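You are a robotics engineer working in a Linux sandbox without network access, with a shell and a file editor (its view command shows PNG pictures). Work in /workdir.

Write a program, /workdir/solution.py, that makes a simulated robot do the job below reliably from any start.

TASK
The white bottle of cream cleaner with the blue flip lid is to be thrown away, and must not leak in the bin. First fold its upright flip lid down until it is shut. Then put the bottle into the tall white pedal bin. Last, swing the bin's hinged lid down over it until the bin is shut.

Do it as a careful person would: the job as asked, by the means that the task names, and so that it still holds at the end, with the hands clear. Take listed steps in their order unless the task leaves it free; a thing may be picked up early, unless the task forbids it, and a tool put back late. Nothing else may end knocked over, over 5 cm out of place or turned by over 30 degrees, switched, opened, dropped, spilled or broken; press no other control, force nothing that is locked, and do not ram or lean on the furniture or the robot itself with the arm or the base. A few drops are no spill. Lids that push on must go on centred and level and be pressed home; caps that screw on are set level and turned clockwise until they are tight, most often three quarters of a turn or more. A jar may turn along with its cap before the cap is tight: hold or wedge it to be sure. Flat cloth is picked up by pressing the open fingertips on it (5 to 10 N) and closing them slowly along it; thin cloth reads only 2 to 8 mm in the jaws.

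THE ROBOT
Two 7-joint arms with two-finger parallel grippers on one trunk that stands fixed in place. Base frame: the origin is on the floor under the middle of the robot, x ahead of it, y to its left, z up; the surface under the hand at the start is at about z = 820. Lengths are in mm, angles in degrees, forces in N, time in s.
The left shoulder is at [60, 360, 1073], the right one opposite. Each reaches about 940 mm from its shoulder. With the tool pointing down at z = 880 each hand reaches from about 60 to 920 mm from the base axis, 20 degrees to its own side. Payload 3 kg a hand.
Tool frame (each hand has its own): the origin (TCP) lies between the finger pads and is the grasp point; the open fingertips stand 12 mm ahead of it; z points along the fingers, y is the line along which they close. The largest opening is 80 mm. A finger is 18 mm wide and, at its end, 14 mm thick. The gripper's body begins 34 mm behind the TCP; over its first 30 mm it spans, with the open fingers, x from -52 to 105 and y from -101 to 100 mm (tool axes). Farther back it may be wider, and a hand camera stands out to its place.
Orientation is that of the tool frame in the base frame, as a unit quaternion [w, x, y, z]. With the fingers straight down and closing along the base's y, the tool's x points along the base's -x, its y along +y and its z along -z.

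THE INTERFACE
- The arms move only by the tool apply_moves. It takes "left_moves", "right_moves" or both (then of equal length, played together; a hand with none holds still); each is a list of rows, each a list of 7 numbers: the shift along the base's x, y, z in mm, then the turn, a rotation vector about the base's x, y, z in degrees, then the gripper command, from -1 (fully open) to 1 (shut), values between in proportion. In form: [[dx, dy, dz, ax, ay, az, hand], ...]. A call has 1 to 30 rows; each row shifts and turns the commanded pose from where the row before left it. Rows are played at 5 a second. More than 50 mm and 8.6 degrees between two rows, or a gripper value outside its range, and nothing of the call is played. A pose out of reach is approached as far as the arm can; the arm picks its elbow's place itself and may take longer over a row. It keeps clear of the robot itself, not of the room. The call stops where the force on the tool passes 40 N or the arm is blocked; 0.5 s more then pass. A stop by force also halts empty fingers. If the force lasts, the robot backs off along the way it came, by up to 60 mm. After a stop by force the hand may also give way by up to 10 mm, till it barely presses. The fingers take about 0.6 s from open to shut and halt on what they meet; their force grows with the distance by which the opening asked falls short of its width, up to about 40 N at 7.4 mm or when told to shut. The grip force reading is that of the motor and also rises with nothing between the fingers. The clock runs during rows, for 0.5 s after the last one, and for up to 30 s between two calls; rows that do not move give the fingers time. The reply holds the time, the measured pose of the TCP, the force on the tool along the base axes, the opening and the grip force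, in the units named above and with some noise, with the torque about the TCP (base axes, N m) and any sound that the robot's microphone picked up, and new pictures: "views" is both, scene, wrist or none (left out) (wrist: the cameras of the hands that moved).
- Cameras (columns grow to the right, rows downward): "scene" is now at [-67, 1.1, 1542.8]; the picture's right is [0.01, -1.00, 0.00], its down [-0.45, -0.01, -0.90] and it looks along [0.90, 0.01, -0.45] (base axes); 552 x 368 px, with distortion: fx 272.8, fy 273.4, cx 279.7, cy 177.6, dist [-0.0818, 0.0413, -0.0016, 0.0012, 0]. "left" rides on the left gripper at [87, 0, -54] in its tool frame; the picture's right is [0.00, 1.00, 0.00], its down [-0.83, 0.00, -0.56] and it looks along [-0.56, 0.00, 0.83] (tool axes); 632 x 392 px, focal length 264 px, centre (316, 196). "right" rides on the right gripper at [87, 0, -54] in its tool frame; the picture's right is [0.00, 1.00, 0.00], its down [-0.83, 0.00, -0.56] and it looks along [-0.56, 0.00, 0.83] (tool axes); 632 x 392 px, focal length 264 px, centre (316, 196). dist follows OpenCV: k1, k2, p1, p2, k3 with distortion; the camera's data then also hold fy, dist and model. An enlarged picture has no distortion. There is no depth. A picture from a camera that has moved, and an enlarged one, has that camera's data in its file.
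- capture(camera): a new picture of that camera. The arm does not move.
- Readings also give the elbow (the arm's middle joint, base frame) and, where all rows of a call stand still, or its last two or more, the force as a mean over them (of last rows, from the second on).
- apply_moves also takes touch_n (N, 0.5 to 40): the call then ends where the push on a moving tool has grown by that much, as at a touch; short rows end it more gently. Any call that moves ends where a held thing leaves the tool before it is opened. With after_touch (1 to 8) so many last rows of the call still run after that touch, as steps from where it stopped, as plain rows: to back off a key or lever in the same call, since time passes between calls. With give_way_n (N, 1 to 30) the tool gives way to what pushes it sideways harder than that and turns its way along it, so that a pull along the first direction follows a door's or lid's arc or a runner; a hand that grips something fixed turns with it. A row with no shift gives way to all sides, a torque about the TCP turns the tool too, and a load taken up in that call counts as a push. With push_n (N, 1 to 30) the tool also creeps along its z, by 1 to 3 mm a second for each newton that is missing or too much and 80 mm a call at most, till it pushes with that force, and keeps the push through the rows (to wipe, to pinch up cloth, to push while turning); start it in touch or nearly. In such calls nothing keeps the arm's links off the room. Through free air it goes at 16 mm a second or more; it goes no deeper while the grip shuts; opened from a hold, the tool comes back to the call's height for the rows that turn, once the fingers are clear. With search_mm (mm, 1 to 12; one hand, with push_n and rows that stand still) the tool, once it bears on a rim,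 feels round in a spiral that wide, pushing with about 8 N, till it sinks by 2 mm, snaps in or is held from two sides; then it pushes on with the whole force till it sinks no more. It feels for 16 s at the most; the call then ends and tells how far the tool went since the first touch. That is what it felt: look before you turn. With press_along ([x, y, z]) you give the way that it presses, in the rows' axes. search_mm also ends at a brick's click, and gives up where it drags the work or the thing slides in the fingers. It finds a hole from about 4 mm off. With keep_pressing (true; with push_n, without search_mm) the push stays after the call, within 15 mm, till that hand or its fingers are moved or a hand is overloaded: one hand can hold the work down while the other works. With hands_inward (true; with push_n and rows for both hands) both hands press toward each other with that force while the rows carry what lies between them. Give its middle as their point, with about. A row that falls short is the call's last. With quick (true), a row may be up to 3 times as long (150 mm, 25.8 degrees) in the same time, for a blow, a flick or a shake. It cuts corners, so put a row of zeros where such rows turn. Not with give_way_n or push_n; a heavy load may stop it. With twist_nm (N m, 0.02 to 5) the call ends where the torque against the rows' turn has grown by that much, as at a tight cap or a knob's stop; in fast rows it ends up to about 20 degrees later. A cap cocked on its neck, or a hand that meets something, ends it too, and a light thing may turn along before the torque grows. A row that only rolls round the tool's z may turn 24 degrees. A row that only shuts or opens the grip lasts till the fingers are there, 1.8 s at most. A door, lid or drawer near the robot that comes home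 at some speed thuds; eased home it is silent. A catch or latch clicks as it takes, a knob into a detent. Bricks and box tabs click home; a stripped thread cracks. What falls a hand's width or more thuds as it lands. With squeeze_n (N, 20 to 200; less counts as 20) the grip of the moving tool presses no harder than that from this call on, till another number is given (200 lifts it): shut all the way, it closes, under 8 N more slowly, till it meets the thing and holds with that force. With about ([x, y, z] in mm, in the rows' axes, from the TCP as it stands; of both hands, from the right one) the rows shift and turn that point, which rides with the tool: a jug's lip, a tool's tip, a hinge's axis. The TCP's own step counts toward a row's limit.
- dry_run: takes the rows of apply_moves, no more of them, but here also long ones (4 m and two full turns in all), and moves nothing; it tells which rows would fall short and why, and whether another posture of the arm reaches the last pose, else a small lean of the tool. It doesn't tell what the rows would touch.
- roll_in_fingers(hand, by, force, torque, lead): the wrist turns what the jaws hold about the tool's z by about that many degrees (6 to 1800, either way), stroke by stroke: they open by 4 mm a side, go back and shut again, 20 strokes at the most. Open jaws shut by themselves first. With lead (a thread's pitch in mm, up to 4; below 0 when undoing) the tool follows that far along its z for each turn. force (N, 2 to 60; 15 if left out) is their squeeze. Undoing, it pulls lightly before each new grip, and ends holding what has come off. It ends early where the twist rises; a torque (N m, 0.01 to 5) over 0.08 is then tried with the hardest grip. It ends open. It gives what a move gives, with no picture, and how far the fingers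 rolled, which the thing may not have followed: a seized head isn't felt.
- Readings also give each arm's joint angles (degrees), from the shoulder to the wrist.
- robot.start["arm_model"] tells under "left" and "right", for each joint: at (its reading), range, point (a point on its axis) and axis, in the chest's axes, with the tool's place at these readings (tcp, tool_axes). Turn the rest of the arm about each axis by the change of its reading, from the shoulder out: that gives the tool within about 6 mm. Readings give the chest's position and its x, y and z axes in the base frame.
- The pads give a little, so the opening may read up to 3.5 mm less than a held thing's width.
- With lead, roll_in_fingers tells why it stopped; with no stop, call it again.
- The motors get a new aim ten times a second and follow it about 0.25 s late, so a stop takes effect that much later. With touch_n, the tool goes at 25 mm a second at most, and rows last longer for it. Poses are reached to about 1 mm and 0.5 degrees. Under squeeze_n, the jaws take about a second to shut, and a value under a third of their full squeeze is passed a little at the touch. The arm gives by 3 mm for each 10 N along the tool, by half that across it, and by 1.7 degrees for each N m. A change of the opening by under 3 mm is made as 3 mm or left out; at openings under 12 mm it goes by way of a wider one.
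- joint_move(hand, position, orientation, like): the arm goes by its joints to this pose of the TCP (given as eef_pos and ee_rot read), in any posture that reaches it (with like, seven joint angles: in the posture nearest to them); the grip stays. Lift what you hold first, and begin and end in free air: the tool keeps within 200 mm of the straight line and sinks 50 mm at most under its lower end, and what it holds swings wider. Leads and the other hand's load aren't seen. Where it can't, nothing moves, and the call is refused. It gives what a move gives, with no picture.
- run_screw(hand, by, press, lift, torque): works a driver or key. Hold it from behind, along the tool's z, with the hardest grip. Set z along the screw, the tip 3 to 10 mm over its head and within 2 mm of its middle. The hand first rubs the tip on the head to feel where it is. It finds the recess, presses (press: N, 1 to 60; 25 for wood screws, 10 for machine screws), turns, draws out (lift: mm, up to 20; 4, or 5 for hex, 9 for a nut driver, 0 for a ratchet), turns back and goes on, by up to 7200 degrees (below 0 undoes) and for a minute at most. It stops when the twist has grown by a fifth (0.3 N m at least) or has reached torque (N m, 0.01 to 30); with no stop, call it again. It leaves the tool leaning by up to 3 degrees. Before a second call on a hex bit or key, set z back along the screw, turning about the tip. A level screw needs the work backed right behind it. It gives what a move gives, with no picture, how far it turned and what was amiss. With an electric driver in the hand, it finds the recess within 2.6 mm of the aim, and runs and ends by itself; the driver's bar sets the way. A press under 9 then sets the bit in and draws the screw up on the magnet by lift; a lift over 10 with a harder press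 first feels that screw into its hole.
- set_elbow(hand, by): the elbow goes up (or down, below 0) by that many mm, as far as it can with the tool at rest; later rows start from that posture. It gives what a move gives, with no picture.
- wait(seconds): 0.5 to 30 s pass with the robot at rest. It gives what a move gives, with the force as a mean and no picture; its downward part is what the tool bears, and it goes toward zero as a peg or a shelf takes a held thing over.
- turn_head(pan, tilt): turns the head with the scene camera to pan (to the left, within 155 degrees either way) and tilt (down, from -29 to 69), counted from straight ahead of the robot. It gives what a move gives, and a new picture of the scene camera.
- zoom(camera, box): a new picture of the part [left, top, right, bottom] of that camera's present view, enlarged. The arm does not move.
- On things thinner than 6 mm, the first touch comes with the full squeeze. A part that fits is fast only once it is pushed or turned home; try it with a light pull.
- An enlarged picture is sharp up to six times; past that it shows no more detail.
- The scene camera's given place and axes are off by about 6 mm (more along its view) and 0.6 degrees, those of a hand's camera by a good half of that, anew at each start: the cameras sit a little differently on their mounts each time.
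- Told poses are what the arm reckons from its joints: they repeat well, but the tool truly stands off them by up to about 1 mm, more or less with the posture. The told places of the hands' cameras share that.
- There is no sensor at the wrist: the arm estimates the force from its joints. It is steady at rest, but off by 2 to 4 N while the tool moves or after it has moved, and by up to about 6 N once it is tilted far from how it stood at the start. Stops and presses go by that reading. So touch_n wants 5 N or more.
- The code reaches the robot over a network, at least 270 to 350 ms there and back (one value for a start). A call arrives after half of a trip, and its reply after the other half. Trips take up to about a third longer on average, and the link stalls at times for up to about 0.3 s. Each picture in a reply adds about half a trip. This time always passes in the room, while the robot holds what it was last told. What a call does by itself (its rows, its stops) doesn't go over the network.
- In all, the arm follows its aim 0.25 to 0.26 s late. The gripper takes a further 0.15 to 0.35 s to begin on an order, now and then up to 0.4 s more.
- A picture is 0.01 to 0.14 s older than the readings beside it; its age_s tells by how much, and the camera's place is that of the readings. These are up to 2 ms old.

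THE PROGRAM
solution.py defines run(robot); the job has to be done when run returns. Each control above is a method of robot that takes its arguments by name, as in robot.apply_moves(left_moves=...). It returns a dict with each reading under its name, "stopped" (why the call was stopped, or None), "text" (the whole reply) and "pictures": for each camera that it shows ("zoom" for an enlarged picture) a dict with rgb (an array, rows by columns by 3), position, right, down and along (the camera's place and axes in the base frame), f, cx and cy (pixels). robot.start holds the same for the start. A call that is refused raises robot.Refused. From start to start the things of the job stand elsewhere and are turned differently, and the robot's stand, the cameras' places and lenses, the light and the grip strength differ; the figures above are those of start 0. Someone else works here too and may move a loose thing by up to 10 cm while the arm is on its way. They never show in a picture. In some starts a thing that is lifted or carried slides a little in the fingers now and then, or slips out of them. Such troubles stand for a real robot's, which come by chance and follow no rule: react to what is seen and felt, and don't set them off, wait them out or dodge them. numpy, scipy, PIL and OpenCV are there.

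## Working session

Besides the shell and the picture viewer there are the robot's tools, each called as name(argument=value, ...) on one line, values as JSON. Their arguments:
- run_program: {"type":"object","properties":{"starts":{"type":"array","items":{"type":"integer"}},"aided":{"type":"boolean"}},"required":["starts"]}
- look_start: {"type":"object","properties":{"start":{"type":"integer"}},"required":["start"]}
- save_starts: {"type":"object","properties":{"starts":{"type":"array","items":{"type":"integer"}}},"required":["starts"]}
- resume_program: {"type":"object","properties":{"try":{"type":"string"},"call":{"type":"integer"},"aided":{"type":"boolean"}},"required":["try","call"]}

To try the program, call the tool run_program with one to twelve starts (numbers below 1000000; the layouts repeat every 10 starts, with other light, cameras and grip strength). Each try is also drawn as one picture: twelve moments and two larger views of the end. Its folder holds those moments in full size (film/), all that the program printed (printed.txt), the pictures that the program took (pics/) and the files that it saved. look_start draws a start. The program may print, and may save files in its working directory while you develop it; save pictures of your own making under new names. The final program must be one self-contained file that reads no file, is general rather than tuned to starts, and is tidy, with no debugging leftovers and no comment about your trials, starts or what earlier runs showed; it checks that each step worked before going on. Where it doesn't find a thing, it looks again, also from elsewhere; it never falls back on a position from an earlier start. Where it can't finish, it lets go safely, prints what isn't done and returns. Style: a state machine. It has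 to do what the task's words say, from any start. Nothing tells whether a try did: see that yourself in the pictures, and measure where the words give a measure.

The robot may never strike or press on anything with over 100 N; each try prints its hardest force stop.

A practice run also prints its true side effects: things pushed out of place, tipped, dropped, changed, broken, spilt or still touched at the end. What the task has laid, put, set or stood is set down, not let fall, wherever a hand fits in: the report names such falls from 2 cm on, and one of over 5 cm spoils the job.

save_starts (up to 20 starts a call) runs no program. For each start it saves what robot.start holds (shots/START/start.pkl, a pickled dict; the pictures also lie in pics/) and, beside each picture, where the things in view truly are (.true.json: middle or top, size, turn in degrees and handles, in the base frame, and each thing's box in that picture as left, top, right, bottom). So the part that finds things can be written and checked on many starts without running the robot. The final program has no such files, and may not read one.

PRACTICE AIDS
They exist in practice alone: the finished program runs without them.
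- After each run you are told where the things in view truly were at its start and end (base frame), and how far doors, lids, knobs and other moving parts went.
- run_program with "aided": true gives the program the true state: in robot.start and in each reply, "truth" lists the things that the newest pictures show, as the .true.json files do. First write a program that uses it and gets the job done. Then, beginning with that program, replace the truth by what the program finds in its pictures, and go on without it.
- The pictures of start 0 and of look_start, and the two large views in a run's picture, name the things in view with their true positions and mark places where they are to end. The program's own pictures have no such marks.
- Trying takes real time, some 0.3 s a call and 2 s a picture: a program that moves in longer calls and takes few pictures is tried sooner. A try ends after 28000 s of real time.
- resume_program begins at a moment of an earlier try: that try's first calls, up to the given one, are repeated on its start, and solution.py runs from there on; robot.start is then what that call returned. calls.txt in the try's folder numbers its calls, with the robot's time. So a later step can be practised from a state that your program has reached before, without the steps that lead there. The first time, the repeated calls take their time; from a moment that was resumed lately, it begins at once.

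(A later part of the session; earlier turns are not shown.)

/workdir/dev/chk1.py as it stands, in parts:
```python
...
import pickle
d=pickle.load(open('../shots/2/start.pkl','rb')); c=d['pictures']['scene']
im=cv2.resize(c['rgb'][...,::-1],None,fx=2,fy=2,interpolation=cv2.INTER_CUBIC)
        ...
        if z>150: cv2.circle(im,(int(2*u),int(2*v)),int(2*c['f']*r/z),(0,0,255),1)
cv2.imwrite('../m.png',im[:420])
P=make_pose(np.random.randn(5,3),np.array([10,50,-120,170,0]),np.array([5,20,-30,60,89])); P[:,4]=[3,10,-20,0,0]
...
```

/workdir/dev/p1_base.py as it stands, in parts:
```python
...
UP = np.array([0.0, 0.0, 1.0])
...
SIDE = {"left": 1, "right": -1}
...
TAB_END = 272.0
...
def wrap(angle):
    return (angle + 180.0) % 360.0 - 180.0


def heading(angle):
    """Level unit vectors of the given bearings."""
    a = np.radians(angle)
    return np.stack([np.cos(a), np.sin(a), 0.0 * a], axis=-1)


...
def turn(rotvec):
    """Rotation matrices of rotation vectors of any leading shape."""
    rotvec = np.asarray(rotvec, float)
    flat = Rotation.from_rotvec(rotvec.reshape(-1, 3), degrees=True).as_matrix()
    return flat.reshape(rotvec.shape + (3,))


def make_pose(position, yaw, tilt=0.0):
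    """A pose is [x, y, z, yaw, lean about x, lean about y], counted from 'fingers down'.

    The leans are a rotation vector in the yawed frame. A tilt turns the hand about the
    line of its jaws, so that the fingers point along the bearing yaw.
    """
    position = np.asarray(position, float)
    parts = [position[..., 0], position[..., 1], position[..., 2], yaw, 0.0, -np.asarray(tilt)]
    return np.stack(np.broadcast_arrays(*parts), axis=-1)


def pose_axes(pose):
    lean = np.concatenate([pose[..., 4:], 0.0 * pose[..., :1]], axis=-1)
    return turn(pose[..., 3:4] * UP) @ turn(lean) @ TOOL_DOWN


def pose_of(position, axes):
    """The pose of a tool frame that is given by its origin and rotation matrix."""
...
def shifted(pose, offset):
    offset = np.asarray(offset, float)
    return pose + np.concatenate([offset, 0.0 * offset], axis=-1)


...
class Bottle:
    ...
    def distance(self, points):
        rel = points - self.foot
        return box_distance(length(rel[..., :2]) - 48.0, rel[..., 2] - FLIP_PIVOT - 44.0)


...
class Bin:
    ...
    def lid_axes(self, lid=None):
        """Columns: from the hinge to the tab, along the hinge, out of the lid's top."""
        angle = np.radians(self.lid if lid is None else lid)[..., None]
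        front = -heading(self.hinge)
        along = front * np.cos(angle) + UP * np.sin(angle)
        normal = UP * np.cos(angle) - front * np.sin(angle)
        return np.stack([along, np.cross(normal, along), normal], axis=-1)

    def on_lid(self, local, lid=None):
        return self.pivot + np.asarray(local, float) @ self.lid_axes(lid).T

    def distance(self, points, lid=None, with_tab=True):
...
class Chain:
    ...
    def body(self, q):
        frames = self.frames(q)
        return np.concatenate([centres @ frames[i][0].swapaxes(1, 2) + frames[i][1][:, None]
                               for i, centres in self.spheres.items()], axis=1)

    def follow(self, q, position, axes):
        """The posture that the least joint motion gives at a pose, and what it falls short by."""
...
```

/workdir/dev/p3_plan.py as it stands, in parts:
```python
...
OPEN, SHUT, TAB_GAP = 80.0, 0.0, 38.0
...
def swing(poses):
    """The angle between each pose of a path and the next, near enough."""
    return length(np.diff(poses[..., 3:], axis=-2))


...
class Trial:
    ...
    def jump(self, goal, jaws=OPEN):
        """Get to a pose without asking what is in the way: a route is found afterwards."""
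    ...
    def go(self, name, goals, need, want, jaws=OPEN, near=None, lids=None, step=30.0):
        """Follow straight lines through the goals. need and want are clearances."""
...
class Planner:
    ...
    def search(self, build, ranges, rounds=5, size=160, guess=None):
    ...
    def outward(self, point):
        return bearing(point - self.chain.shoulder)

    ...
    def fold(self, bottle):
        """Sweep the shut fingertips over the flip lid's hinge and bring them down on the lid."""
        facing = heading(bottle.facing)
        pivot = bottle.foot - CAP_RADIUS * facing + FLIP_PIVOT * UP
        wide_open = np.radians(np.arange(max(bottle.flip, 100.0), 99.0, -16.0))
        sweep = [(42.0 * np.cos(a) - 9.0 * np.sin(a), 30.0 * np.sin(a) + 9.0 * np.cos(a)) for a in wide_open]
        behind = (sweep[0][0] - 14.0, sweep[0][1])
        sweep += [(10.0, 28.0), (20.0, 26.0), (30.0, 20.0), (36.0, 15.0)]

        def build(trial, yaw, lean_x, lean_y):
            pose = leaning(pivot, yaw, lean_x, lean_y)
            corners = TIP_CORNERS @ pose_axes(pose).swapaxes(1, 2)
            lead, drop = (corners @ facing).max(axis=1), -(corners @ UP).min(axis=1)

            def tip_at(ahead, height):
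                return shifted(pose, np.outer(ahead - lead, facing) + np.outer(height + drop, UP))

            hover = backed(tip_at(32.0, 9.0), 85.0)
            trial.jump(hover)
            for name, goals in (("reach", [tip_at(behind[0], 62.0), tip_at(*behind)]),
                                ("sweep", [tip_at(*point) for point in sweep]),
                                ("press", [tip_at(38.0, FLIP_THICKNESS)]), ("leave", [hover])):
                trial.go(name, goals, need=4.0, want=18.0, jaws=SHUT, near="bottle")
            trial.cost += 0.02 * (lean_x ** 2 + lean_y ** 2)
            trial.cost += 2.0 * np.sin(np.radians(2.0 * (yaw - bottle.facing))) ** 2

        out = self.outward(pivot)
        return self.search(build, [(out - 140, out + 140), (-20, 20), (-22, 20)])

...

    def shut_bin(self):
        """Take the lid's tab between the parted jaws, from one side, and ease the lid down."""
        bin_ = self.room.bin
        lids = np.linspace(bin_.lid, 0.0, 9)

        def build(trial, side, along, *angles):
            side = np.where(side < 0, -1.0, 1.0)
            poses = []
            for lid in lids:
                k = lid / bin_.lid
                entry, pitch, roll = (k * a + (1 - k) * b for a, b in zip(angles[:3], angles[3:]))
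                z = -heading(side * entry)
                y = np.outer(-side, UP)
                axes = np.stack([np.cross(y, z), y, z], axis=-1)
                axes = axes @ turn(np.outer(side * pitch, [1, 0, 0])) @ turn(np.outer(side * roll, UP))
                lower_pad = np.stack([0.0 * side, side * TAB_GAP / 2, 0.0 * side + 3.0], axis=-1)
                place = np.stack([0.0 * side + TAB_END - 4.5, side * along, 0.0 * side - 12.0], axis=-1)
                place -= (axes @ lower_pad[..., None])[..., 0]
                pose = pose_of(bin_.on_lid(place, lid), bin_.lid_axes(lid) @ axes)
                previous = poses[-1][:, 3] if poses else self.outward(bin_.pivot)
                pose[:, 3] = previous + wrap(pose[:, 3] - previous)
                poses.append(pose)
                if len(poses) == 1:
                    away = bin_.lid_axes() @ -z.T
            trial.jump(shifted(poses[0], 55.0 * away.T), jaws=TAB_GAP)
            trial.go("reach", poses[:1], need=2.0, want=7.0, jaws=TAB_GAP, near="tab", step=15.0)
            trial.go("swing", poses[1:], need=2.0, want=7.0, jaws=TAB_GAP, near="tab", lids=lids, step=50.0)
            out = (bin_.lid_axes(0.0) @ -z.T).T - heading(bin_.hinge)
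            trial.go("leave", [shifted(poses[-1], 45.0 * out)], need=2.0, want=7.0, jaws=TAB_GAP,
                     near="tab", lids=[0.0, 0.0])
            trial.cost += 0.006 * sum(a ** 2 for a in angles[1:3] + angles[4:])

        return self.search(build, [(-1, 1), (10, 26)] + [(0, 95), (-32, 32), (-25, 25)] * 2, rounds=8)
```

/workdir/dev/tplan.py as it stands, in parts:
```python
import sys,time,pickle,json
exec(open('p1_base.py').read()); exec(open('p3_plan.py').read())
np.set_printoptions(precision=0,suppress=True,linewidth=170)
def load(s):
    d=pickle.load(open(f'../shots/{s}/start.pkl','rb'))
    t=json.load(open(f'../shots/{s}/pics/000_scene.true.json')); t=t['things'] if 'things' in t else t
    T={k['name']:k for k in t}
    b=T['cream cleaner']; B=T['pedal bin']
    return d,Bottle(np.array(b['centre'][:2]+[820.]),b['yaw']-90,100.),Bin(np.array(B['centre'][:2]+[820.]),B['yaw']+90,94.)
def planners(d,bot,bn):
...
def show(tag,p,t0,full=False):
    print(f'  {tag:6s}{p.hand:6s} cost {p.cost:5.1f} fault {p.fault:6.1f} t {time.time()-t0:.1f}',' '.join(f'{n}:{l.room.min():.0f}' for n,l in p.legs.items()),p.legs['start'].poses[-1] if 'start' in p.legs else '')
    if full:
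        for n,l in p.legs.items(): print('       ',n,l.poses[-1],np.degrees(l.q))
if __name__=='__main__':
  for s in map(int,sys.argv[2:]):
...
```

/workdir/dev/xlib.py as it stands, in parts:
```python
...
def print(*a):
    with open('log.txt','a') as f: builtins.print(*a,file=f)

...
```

```bash
cd /workdir/dev; export OMP_NUM_THREADS=1; (python3 tplan.py fcs 0 1 3 4 > /tmp/a.txt &  python3 tplan.py fcs 5 6 7 8 9 > /tmp/b.txt; wait); cat /tmp/a.txt /tmp/b.txt
```

```text
layout 0
  f     left   cost  16.4 fault    0.0 t 0.7 start:61 reach:66 sweep:61 press:61 leave:61 [ 602. -259. 1131.  -12.  -16.  -18.]
  c     left   cost  85.3 fault  422.6 t 5.6 start:58 reach:30 lift:24 over:1 lower:7 leave:5 [ 612. -269. 1118.  -67.    0.  -14.]
  s     left   cost   4.4 fault    0.0 t 1.6 start:43 reach:17 swing:8 leave:15 [ 624.  327. 1489.    5.   -4.  -21.]
  f     right  cost   2.9 fault    0.0 t 0.6 start:72 reach:70 sweep:73 press:77 leave:72 [ 622. -290. 1133.  -14.   -0.    0.]
  c     right  cost  93.8 fault   94.8 t 5.7 start:86 reach:49 lift:73 over:-3 lower:-1 leave:3 [ 612. -316. 1118.   68.    0.  -14.]
  s     right  cost  87.8 fault  159.6 t 1.8 start:27 reach:10 swing:-24 leave:-28 [ 580.  314. 1430.   54.  -26.  -85.]
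layout 1
  f     left   cost 133.6 fault  233.2 t 0.8 start:-39 reach:-53 sweep:-45 press:-20 leave:-39 [ 674. -151. 1128.  -53.   20.  -22.]
  c     left   cost 139.9 fault  255.0 t 5.1 start:-49 reach:-50 lift:-55 over:-46 lower:3 leave:6 [ 696. -145. 1118.  -32.    0.  -14.]
  s     left   cost   9.7 fault    0.0 t 1.7 start:37 reach:14 swing:10 leave:34 [ 670. -112. 1465.  -12.   -4.  -63.]
  f     right  cost  47.7 fault    4.8 t 0.8 start:43 reach:-1 sweep:12 press:43 leave:41 [ 675. -175. 1128.   64.  -20.  -22.]
  c     right  cost 102.9 fault   27.4 t 5.0 start:18 reach:7 lift:-4 over:-10 lower:3 leave:8 [ 703. -178. 1118.   53.    0.  -14.]
  s     right  cost   8.5 fault    0.0 t 1.9 start:40 reach:16 swing:7 leave:18 [ 687. -114. 1477.    6.    3.  -45.]
layout 3
  f     left   cost   4.6 fault    0.0 t 0.7 start:33 reach:26 sweep:33 press:47 leave:34 [ 489. -193. 1133.  -38.   -0.   -0.]
  c     left   cost   8.3 fault    0.0 t 5.1 start:56 reach:48 lift:47 over:24 lower:12 leave:12 [ 494. -190. 1120.   12.    0.    2.]
  s     left   cost  64.0 fault    4.3 t 1.7 start:21 reach:13 swing:-2 leave:4 [ 651.  264. 1471.  -62.  -14.  -46.]
  f     right  cost   3.3 fault    0.0 t 0.7 start:42 reach:42 sweep:42 press:43 leave:41 [ 489. -193. 1133.  -39.    0.   -0.]
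  c     right  cost  16.7 fault    0.0 t 4.6 start:23 reach:23 lift:22 over:22 lower:11 leave:11 [ 490. -188. 1120.  -67.    0.   -2.]
  s     right  cost  74.4 fault   30.3 t 1.6 start:35 reach:13 swing:-10 leave:-16 [ 650.  107. 1460.   59.   17.  -59.]
layout 4
  f     left   cost  72.8 fault  641.0 t 0.6 start:74 reach:22 sweep:28 press:50 leave:38 [ 702. -261. 1129.  -95.   20.  -20.]
  c     left   cost 139.9 fault  758.4 t 5.6 start:50 reach:4 lift:-5 over:-0 lower:4 leave:10 [ 707. -287. 1119.  -14.    0.  -11.]
  s     left   cost  17.9 fault    0.0 t 1.7 start:25 reach:8 swing:7 leave:20 [ 824.  308. 1430.  -50.  -28.  -84.]
  f     right  cost   3.4 fault    0.0 t 0.6 start:121 reach:100 sweep:87 press:81 leave:109 [ 726. -296. 1133.  -19.    1.    0.]
  c     right  cost 105.0 fault  578.5 t 5.0 start:83 reach:49 lift:74 over:-15 lower:-32 leave:-37 [ 702. -290. 1118.   -5.    0.  -14.]
  s     right  cost  94.1 fault  412.0 t 1.7 start:22 reach:3 swing:-7 leave:16 [ 805.  134. 1424.   30.   40.  -83.]
layout 5
  f     left   cost   4.2 fault    0.0 t 0.7 start:60 reach:48 sweep:58 press:77 leave:60 [ 520. -176. 1133.   21.    0.   -0.]
  c     left   cost   8.6 fault    0.0 t 5.0 start:53 reach:48 lift:43 over:25 lower:12 leave:12 [ 516. -177. 1120.    1.    0.   -2.]
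  s     left   cost  18.9 fault    0.0 t 1.8 start:23 reach:13 swing:7 leave:19 [ 846.  279. 1434.  -48.  -19.  -85.]
  f     right  cost   3.0 fault    0.0 t 0.6 start:64 reach:68 sweep:59 press:58 leave:60 [ 520. -176. 1133.   21.   -0.   -0.]
  c     right  cost 102.9 fault  571.7 t 5.0 start:107 reach:49 lift:77 over:0 lower:-19 leave:-18 [ 507. -199. 1118.   61.    0.  -14.]
  s     right  cost  56.2 fault  583.7 t 1.9 start:32 reach:13 swing:7 leave:32 [ 848.  109. 1466.   60.   -5.  -63.]
layout 6
  f     left   cost  46.8 fault  179.1 t 0.7 start:22 reach:16 sweep:32 press:31 leave:22 [ 662. -175. 1129. -173.   20.   20.]
  c     left   cost  94.2 fault  247.3 t 5.3 start:51 reach:41 lift:10 over:-5 lower:6 leave:9 [ 676. -187. 1118.  -37.    0.  -14.]
  s     left   cost   5.3 fault    0.0 t 1.7 start:38 reach:15 swing:7 leave:12 [ 639.  250. 1471.   -7.   -1.  -53.]
  f     right  cost   3.7 fault    0.0 t 0.7 start:77 reach:93 sweep:73 press:71 leave:73 [ 695. -201. 1133.  -34.   -0.   -0.]
  c     right  cost  16.1 fault    0.0 t 5.0 start:55 reach:48 lift:59 over:19 lower:9 leave:10 [ 677. -198. 1119.  -12.    0.  -10.]
  s     right  cost  29.4 fault    0.0 t 1.8 start:30 reach:6 swing:7 leave:28 [ 623.  245. 1434.   42.  -31.  -79.]
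layout 7
  f     left   cost  53.7 fault    0.0 t 0.7 start:14 reach:8 sweep:12 press:16 leave:14 [ 440. -238. 1128.  -80.   20.  -22.]
  c     left   cost  96.7 fault   54.4 t 5.4 start:16 reach:-13 lift:-10 over:-16 lower:8 leave:8 [ 466. -237. 1118.  -67.    0.  -14.]
  s     left   cost   7.2 fault    0.0 t 1.8 start:26 reach:14 swing:7 leave:10 [ 435.  -31. 1498.   -7.  -15.  -14.]
  f     right  cost   3.0 fault    0.0 t 0.7 start:45 reach:44 sweep:45 press:46 leave:45 [ 474. -262. 1133.  -34.    0.   -0.]
  c     right  cost  42.2 fault   22.6 t 4.8 start:100 reach:48 lift:75 over:-15 lower:7 leave:5 [ 478. -253. 1120.   71.    0.    4.]
  s     right  cost 101.8 fault   17.0 t 1.6 start:10 reach:1 swing:-8 leave:-4 [ 439.  -29. 1482.  -26.   36.    6.]
layout 8
  f     left   cost   7.5 fault    0.0 t 0.6 start:26 reach:18 sweep:19 press:20 leave:18 [ 418.  -52. 1134.  -92.   -5.    2.]
  c     left   cost   8.8 fault    0.0 t 4.1 start:28 reach:22 lift:23 over:23 lower:12 leave:12 [ 416.  -58. 1120.  -68.    0.    4.]
  s     left   cost  24.2 fault    0.0 t 1.6 start:25 reach:13 swing:7 leave:11 [ 701.  216. 1475.  -91.   19.  -52.]
  f     right  cost   5.6 fault    0.0 t 0.6 start:45 reach:17 sweep:22 press:43 leave:42 [ 423.  -56. 1134.   46.    9.    2.]
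  c     right  cost  16.8 fault    0.0 t 4.3 start:26 reach:29 lift:20 over:17 lower:11 leave:11 [ 413.  -50. 1120.   78.    0.    1.]
  s     right  cost  39.9 fault    0.0 t 1.6 start:33 reach:11 swing:4 leave:9 [ 699.   61. 1469.  100.  -32.  -57.]
layout 9
  f     left   cost   4.1 fault    0.0 t 0.6 start:40 reach:27 sweep:34 press:56 leave:40 [ 493. -187. 1133.  -17.    0.   -0.]
  c     left   cost   8.1 fault    0.0 t 4.6 start:47 reach:48 lift:39 over:24 lower:12 leave:12 [ 491. -186. 1120.   -1.    0.   -1.]
  s     left   cost  22.6 fault    0.0 t 1.7 start:30 reach:9 swing:8 leave:15 [ 750.  225. 1459.  -71.   -0.  -67.]
  f     right  cost   2.9 fault    0.0 t 0.7 start:50 reach:28 sweep:48 press:49 leave:49 [ 493. -187. 1133.  -16.    0.   -0.]
  c     right  cost   8.7 fault    0.0 t 4.9 start:44 reach:47 lift:47 over:24 lower:12 leave:12 [ 477. -184. 1119.   -7.    0.   -8.]
  s     right  cost  28.5 fault    0.0 t 1.7 start:31 reach:8 swing:5 leave:6 [ 747.   50. 1434.   49.   32.  -78.]
```

```bash
cd /workdir/dev; export OMP_NUM_THREADS=1; cat > t2.py <<'E'
exec(open('tplan.py').read().split('if __name')[0])
def why(p,pl,name,jaws,lids=None,q=None):
    l=pl.legs[name]; names=list(pl.legs); q=pl.legs[names[names.index(name)-1]].q[None]
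    n=len(l.poses)-1
    for i,ps in enumerate(l.poses[1:]):
        q,sh=p.chain.follow(q,ps[None,:3],pose_axes(ps[None])); B=p.chain.body(q)[0]
        lid=None if lids is None else lids*(1-(i+1)/n)
        a=p.room.distance(B,955)-p.chain.radii; b=p.room.bin.distance(B,lid)-p.chain.radii
        print(ps,np.degrees(q[0]),'room',int(l.room[i]),'static',int(a.min()),a.argmin(),'bin',int(b.min()),b.argmin())
for s in (2,3):
    d,bot,bn=load(s); P=planners(d,bot,bn); p=P['left']; p.room.bottle=None
    for k in range(2):
        t0=time.time(); pl=p.shut_bin(); show('s',pl,t0)
    why(p,pl,'swing',38,94)
E
python3 t2.py
```

```text
  s     left   cost  63.7 fault    2.7 t 1.5 start:31 reach:13 swing:-1 leave:11 [ 653.  193. 1489.  -89.   12.  -33.]
  s     left   cost  70.6 fault    3.9 t 1.7 start:19 reach:15 swing:-2 leave:3 [ 651.  215. 1472.  -65.  -11.  -46.]
[ 622.  174. 1435.  -71.   -6.  -50.] [ 30.   0. -26.  79.  48.  85. -65.] room 14 static 55 21 bin 31 19
[ 595.  172. 1434.  -77.    0.  -54.] [ 32.  -7. -25.  88.  48.  80. -72.] room 15 static 78 21 bin 30 19
[ 569.  171. 1428.  -85.    7.  -56.] [ 33. -14. -23.  96.  47.  75. -79.] room 14 static 104 21 bin 28 19
[ 542.  170. 1423.  -92.   14.  -57.] [ 33. -20. -22. 104.  48.  72. -87.] room 15 static 124 3 bin 26 33
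[ 518.  169. 1412.  -99.   22.  -57.] [ 34. -25. -21. 111.  48.  69. -95.] room 14 static 120 5 bin 21 33
[ 493.  168. 1401. -107.   30.  -56.] [  35.  -30.  -21.  117.   50.   67. -104.] room 9 static 104 5 bin 16 33
[ 478.  167. 1390. -113.   35.  -53.] [  35.  -33.  -21.  121.   49.   65. -110.] room 6 static 95 5 bin 10 33
[ 463.  166. 1380. -119.   40.  -51.] [  36.  -36.  -20.  125.   50.   64. -115.] room 2 static 86 5 bin 4 33
[ 448.  165. 1369. -125.   45.  -48.] [  37.  -39.  -21.  129.   50.   63. -121.] room 0 static 76 5 bin -1 33
[ 435.  165. 1356. -130.   49.  -44.] [  37.  -41.  -20.  132.   50.   62. -127.] room -1 static 69 5 bin -5 33
[ 423.  164. 1343. -136.   52.  -39.] [  38.  -44.  -21.  135.   50.   61. -133.] room -1 static 60 5 bin -9 33
[ 410.  163. 1330. -142.   56.  -35.] [  39.  -46.  -21.  139.   50.   60. -139.] room 0 static 51 5 bin -13 33
[ 400.  163. 1314. -148.   58.  -29.] [  39.  -48.  -21.  141.   49.   60. -144.] room 3 static 45 5 bin -11 33
[ 390.  162. 1298. -154.   60.  -23.] [  40.  -50.  -21.  144.   48.   59. -150.] room 2 static 38 5 bin -6 33
[ 380.  161. 1283. -160.   63.  -17.] [  40.  -52.  -22.  147.   48.   57. -156.] room 1 static 30 5 bin -5 33
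[ 374.  161. 1265. -166.   62.  -11.] [  41.  -53.  -22.  150.   46.   57. -162.] room 3 static 26 5 bin -5 33
[ 367.  160. 1247. -172.   62.   -5.] [  41.  -55.  -22.  152.   45.   55. -168.] room 5 static 21 5 bin -1 33
[ 361.  160. 1230. -178.   62.    1.] [  42.  -56.  -23.  155.   44.   53. -174.] room 8 static 15 5 bin 2 33
[ 358.  159. 1211. -183.   60.    7.] [  42.  -57.  -23.  157.   42.   52. -179.] room 12 static 13 5 bin 8 33
[ 355.  159. 1193. -189.   57.   13.] [  43.  -57.  -23.  160.   41.   50. -185.] room 5 static 10 5 bin 13 33
[ 352.  158. 1174. -194.   55.   19.] [  44.  -58.  -24.  163.   40.   47. -191.] room 5 static 5 5 bin 12 23
  s     left   cost  65.9 fault    2.8 t 1.8 start:23 reach:12 swing:-1 leave:4 [ 651.  264. 1472.  -59.  -16.  -43.]
  s     left   cost  57.4 fault    7.8 t 1.7 start:23 reach:15 swing:-0 leave:7 [ 652.  262. 1479.  -71.    1.  -45.]
[ 622.  224. 1438.  -74.    4.  -47.] [ 30.  -4. -28.  82.  41.  82. -71.] room 14 static 56 21 bin 31 18
[ 594.  223. 1436.  -76.    7.  -50.] [ 31. -11. -26.  91.  40.  77. -73.] room 15 static 83 21 bin 31 18
[ 568.  223. 1429.  -80.   10.  -51.] [ 32. -18. -25.  99.  39.  73. -77.] room 15 static 111 21 bin 29 18
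[ 542.  222. 1423.  -83.   13.  -53.] [ 32. -24. -23. 106.  39.  69. -80.] room 15 static 120 5 bin 29 18
[ 517.  222. 1411.  -87.   17.  -54.] [ 32. -29. -22. 113.  39.  66. -84.] room 12 static 107 5 bin 28 18
[ 493.  221. 1399.  -90.   21.  -54.] [ 32. -35. -21. 119.  40.  64. -88.] room 12 static 94 5 bin 28 18
[ 472.  220. 1382.  -95.   25.  -54.] [ 32. -39. -20. 125.  40.  62. -93.] room 10 static 82 5 bin 25 33
[ 450.  220. 1366.  -99.   28.  -53.] [ 32. -44. -20. 131.  41.  60. -97.] room 9 static 71 5 bin 22 33
[ 433.  219. 1345. -103.   32.  -51.] [  32.  -48.  -20.  136.   40.   58. -102.] room 8 static 62 5 bin 19 33
[ 415.  218. 1325. -108.   36.  -49.] [  32.  -52.  -20.  142.   41.   56. -107.] room 7 static 52 5 bin 16 33
[ 402.  217. 1301. -112.   40.  -46.] [  32.  -55.  -19.  147.   40.   54. -112.] room 6 static 45 5 bin 13 33
[ 389.  216. 1278. -117.   43.  -43.] [  32.  -58.  -20.  151.   40.   52. -117.] room 5 static 38 5 bin 11 33
[ 381.  216. 1252. -121.   46.  -39.] [  32.  -61.  -20.  156.   39.   50. -121.] room 4 static 33 5 bin 8 33
[ 373.  215. 1227. -125.   49.  -35.] [  32.  -63.  -20.  160.   38.   48. -127.] room 3 static 28 5 bin 6 33
[ 370.  214. 1200. -129.   51.  -30.] [  33.  -64.  -20.  164.   37.   44. -132.] room 1 static 25 5 bin 3 33
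[ 367.  213. 1173. -133.   53.  -25.] [  33.  -65.  -21.  168.   37.   40. -137.] room 0 static 21 5 bin 0 33
```

```bash
cd /workdir/dev; export OMP_NUM_THREADS=1; python3 - <<'E'
s=open('p3_plan.py').read()
old=s[s.index("    def shut_bin(self):"):]
new='''    def shut_bin(self):
        """Take the lid's tab between the parted jaws, from one side, and ease the lid down.

        The hand's direction is given in the lid's axes, for the start and the end of the swing.
        """
        bin_ = self.room.bin
        lids = np.linspace(bin_.lid, 0.0, 9)

        def build(trial, side, *angles):
            side = np.where(side < 0, -1.0, 1.0)
            poses, ways_out = [], []
            for lid in lids:
                k = lid / bin_.lid
                entry, pitch, roll = (side * (k * a + (1 - k) * b) for a, b in zip(angles[:3], angles[3:]))
                out, top = heading(entry), np.outer(side, UP)
                axes = np.stack([np.cross(out, top), top, -out], axis=-1)
                axes = axes @ turn(np.outer(pitch, [1, 0, 0])) @ turn(np.outer(roll, UP))
                lower_pad = axes[..., 2] * 3.0 - axes[..., 1] * side[:, None] * TAB_GAP / 2
                place = [TAB_END - 4.5, 0.0, -12.0] + out * [0.0, 20.0, 0.0] - lower_pad
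                pose = pose_of(bin_.on_lid(place, lid), bin_.lid_axes(lid) @ axes)
                previous = poses[-1][:, 3] if poses else self.outward(bin_.pivot)
                pose[:, 3] = previous + wrap(pose[:, 3] - previous)
                poses.append(pose)
                ways_out.append(out @ bin_.lid_axes(lid).T)
            close = dict(need=2.0, want=7.0, jaws=TAB_GAP, near="tab")
            trial.jump(shifted(poses[0], 55.0 * ways_out[0]), jaws=TAB_GAP)
            trial.go("reach", poses[:1], step=15.0, **close)
            trial.go("swing", poses[1:], lids=lids, step=50.0, **close)
            clear = 40.0 * (ways_out[-1] - heading(bin_.hinge))
            trial.go("leave", [shifted(poses[-1], clear)], lids=[0.0, 0.0], **close)
            trial.cost += 0.006 * sum(a ** 2 for a in angles[1:3] + angles[4:])

        return self.search(build, [(-1, 1)] + [(-50, 95), (-32, 32), (-25, 25)] * 2, rounds=8)

'''
s=s.replace(old,new)
s=s.replace("[(out - 140, out + 140), (-20, 20), (-22, 20)])","[(out - 140, out + 140), (-25, 25), (-32, 20)])")
open('p3_plan.py','w').write(s)
E
(python3 tplan.py sF 0 1 2 3 4 > /tmp/a.txt &  python3 tplan.py sF 5 6 7 8 9 > /tmp/b.txt; wait); cat /tmp/a.txt /tmp/b.txt | grep -v -e '  start' -e '  leave'; python3 tplan.py fF 1
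```

```text
layout 0
  s     left   cost   4.9 fault    0.0 t 1.5 start:39 reach:15 swing:7 leave:13 [ 638.  328. 1488.    6.   -3.  -25.]
        reach [ 661.  326. 1438.    6.   -3.  -25.] [ 6.  3. -3. 67. -0. 85.  9.]
        swing [ 680.   34. 1176.  -37.   85.   -6.] [ 41.  28.   5.  87. -86.  93.  29.]
  s     right  cost  70.4 fault  163.4 t 1.7 start:23 reach:-0 swing:5 leave:21 [ 584.  315. 1431.  219.    2.   92.]
layout 1
  s     left   cost  11.1 fault    0.0 t 1.7 start:23 reach:14 swing:6 leave:32 [ 676. -112. 1457. -185.    3.   69.]
        reach [ 727. -107. 1438. -185.    3.   69.] [  26.   33.   26.   46.  -63.   50. -127.]
        swing [ 742.  188. 1176. -193.   86.   -8.] [ -36.   57.   60.   66.   39.   90. -184.]
  s     right  cost   9.3 fault    0.0 t 1.7 start:34 reach:15 swing:7 leave:7 [ 675. -112. 1448.  179.   -2.   78.]
        reach [ 729. -108. 1437.  179.   -2.   78.] [  27.    4.   -7.   89.  -64.   21. -112.]
        swing [ 711.  184. 1176.  260.   86.    4.] [  51.   39.   -4.   69.  -96.   54. -157.]
layout 2
  s     left   cost  16.1 fault    0.0 t 1.7 start:25 reach:15 swing:6 leave:29 [ 651.  216. 1444.   88.    2.   82.]
        reach [ 651.  162. 1437.   88.    2.   82.] [-5.  9.  5. 79. 81. 94. 93.]
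        swing [ 359.  156. 1176.    2.  -68.    5.] [ -5. -44.   8. 157.  74.  86. -18.]
  s     right  cost  11.4 fault    0.0 t 1.8 start:25 reach:7 swing:5 leave:8 [ 651.   65. 1433.  -77.    9.   95.]
        reach [ 651.  119. 1438.  -77.    9.   95.] [13. 26. 20. 63. 86. 66. 85.]
        swing [ 359.  115. 1175.    0.   96.    7.] [ 14. -14.  29. 142. 126.  70. -43.]
layout 3
  s     left   cost  14.3 fault    0.0 t 1.7 start:32 reach:15 swing:7 leave:30 [ 651.  267. 1442.   90.    3.   84.]
        reach [ 651.  212. 1436.   90.    3.   84.] [-9.  9.  2. 81. 84. 99. 92.]
        swing [ 358.  207. 1176.    1.  -71.    4.] [-11. -43.   2. 157.  69.  93. -24.]
  s     right  cost  16.4 fault    0.0 t 1.8 start:24 reach:7 swing:5 leave:6 [ 650.  115. 1436.  -68.   21.   93.]
        reach [ 651.  170. 1441.  -68.   21.   93.] [21. 37. 18. 47. 82. 64. 83.]
        swing [ 360.  163. 1175.   -3.  102.   13.] [ 21.  -4.  28. 136. 133.  71. -47.]
layout 4
  s     left   cost  13.1 fault    0.0 t 1.9 start:23 reach:13 swing:7 leave:26 [ 825.  307. 1432.  108.   -2.   93.]
        reach [ 820.  252. 1437.  108.   -2.   93.] [-8. 32.  4. 52. 89. 75. 94.]
        swing [ 531.  274. 1176.   16.  -89.    8.] [-18. -11.   3. 138.  86.  94. -32.]
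  s     right  cost  92.4 fault  547.0 t 2.0 start:28 reach:-7 swing:-11 leave:19 [ 810.  139. 1435. -115.   -5.   89.]
layout 5
  s     left   cost  13.3 fault    0.0 t 1.6 start:23 reach:13 swing:7 leave:27 [ 847.  276. 1432.  114.   -3.   93.]
        reach [ 848.  221. 1437.  114.   -3.   93.] [-2. 36.  3. 46. 88. 65. 96.]
        swing [ 558.  211. 1176.   28.  -87.    9.] [ -9. -15.   6. 141. 101.  74. -32.]
  s     right  cost  93.4 fault  532.2 t 1.9 start:23 reach:-7 swing:-20 leave:23 [ 847.  104. 1432. -117.   -0.   93.]
layout 6
  s     left   cost   9.0 fault    0.0 t 1.7 start:33 reach:15 swing:7 leave:10 [ 639.  249. 1461. -186.    4.   64.]
        reach [ 687.  238. 1437. -186.    4.   64.] [  58.  -14.  -42.  104.  -26.   24. -157.]
        swing [ 631.  -48. 1176. -278.  -88.    7.] [  53.    7.  -14.  114. -133.   38. -123.]
  s     right  cost  23.0 fault    0.0 t 1.9 start:20 reach:12 swing:6 leave:13 [ 622.  246. 1430.  208.   11.   91.]
        reach [ 676.  236. 1434.  208.   11.   91.] [  31.   43.   32.   41.  -98.   31. -114.]
        swing [ 663.  -57. 1176.  197.  -84.   -1.] [ -45.   69.   89.   94.   16.   60. -179.]
layout 7
  s     left   cost   5.5 fault    0.0 t 1.8 start:26 reach:14 swing:7 leave:32 [ 441.  -32. 1490.   -6.   -0.  -24.]
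        reach [ 463.  -31. 1440.   -6.   -0.  -24.] [ -8.  -0.  58.  70. -16.  92.  40.]
        swing [ 503.  260. 1176.  -27.  -81.    2.] [-16.   6.   4. 114.  59. 119. -39.]
  s     right  cost  81.5 fault   87.5 t 2.0 start:7 reach:9 swing:-41 leave:-40 [ 423.  -27. 1486.  143.    2.   36.]
layout 8
  s     left   cost  10.2 fault    0.0 t 1.8 start:31 reach:15 swing:7 leave:30 [ 701.  217. 1442.   87.   -0.   85.]
        reach [ 701.  162. 1437.   87.   -0.   85.] [-4. 20.  3. 67. 84. 93. 93.]
        swing [ 409.  160. 1176.    3.  -81.    8.] [ -4. -30.   4. 152.  82.  89. -26.]
  s     right  cost   8.5 fault    0.0 t 1.8 start:25 reach:8 swing:7 leave:8 [ 700.   62. 1433.  -88.    2.   94.]
        reach [ 701.  117. 1437.  -88.    2.   94.] [16. 35. 20. 50. 80. 59. 94.]
        swing [ 409.  118. 1176.   -4.   88.    5.] [ 12. -11.  30. 135. 120.  58. -38.]
layout 9
  s     left   cost   8.1 fault    0.0 t 1.8 start:27 reach:10 swing:7 leave:30 [ 751.  217. 1435.   86.   -5.   92.]
        reach [ 751.  163. 1437.   86.   -5.   92.] [-4. 31.  6. 53. 90. 91. 93.]
        swing [ 459.  162. 1176.    2.  -87.    5.] [ -8. -19.   6. 145.  87.  93. -33.]
  s     right  cost  11.0 fault    0.0 t 1.9 start:24 reach:14 swing:7 leave:9 [ 749.   57. 1432. -104.    2.   94.]
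        reach [ 749.  112. 1437. -104.    2.   94.] [20. 38. 17. 45. 75. 42. 97.]
        swing [ 458.  117. 1176.  -15.   90.    6.] [ 11.  -6.  31. 131. 131.  51. -45.]
layout 1
  f     left   cost 123.4 fault   52.8 t 0.8 start:43 reach:-33 sweep:-12 press:29 leave:40 [ 654. -162. 1120.   38.  -24.  -32.]
  f     right  cost  32.8 fault    0.0 t 0.8 start:74 reach:17 sweep:18 press:25 leave:40 [ 736. -205. 1123.   79.   17.  -32.]
        start [ 736. -205. 1123.   79.   17.  -32.] [ 18.  33. -22.  70.  46.  93. -84.]
        reach [ 781. -137. 1073.   79.   17.  -32.] [ 18.  47. -19.  53.  49.  91. -78.]
        sweep [ 718. -158. 1060.   79.   17.  -32.] [ 24.  31. -22.  82.  47.  82. -86.]
        press [ 717. -158. 1054.   79.   17.  -32.] [ 24.  31. -22.  83.  47.  82. -87.]
        leave [ 736. -205. 1123.   79.   17.  -32.] [ 18.  33. -23.  70.  46.  93. -84.]
```

```bash
cd /workdir/dev; cat > t3.py <<'E'
exec(open('tplan.py').read().split('if __name')[0])
def pj(c,p):
    r=p-c['position']; z=r@c['along']; x=r@c['right']/z;y=r@c['down']/z; k=c['dist']; r2=x*x+y*y; s=1+k[0]*r2+k[1]*r2*r2
    return c['cx']+c['f']*x*s,c['cy']+c['fy']*y*s
ims=[]
for s in (0,1,4,7):
    d,bot,bn=load(s); c=d['pictures']['scene']
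    X,Y=np.meshgrid(np.arange(1100,300,-2.),np.arange(650,-600,-2.),indexing='ij')
    u,v=pj(c,np.stack([X,Y,0*X+820],-1)); im=cv2.remap(c['rgb'][...,::-1],u.astype('f4'),v.astype('f4'),cv2.INTER_CUBIC)
    P=lambda p:(int((650-p[1])/2),int((1100-p[0])/2))
    cv2.circle(im,P(bn.foot),63,(0,0,255),1); cv2.circle(im,P(bot.foot),20,(0,255,0),1)
    for x in range(400,1100,100): cv2.putText(im,str(x),P((x,640)),0,.35,(0,255,255)); cv2.line(im,P((x,650)),P((x,590)),(0,255,255))
    for y in range(-500,600,100): cv2.putText(im,str(y),P((310,y+20)),0,.35,(0,255,255)); cv2.line(im,P((330,y)),P((360,y)),(0,255,255))
    for h,col in (('left',(255,0,0)),('right',(255,255,0))): cv2.circle(im,P((60,360*SIDE[h])),400,col,1)
    ims.append(im)
cv2.imwrite('../m.png',np.vstack([np.hstack(ims[:2]),np.hstack(ims[2:])]))
E
python3 t3.py
```

```text
(no output)
```

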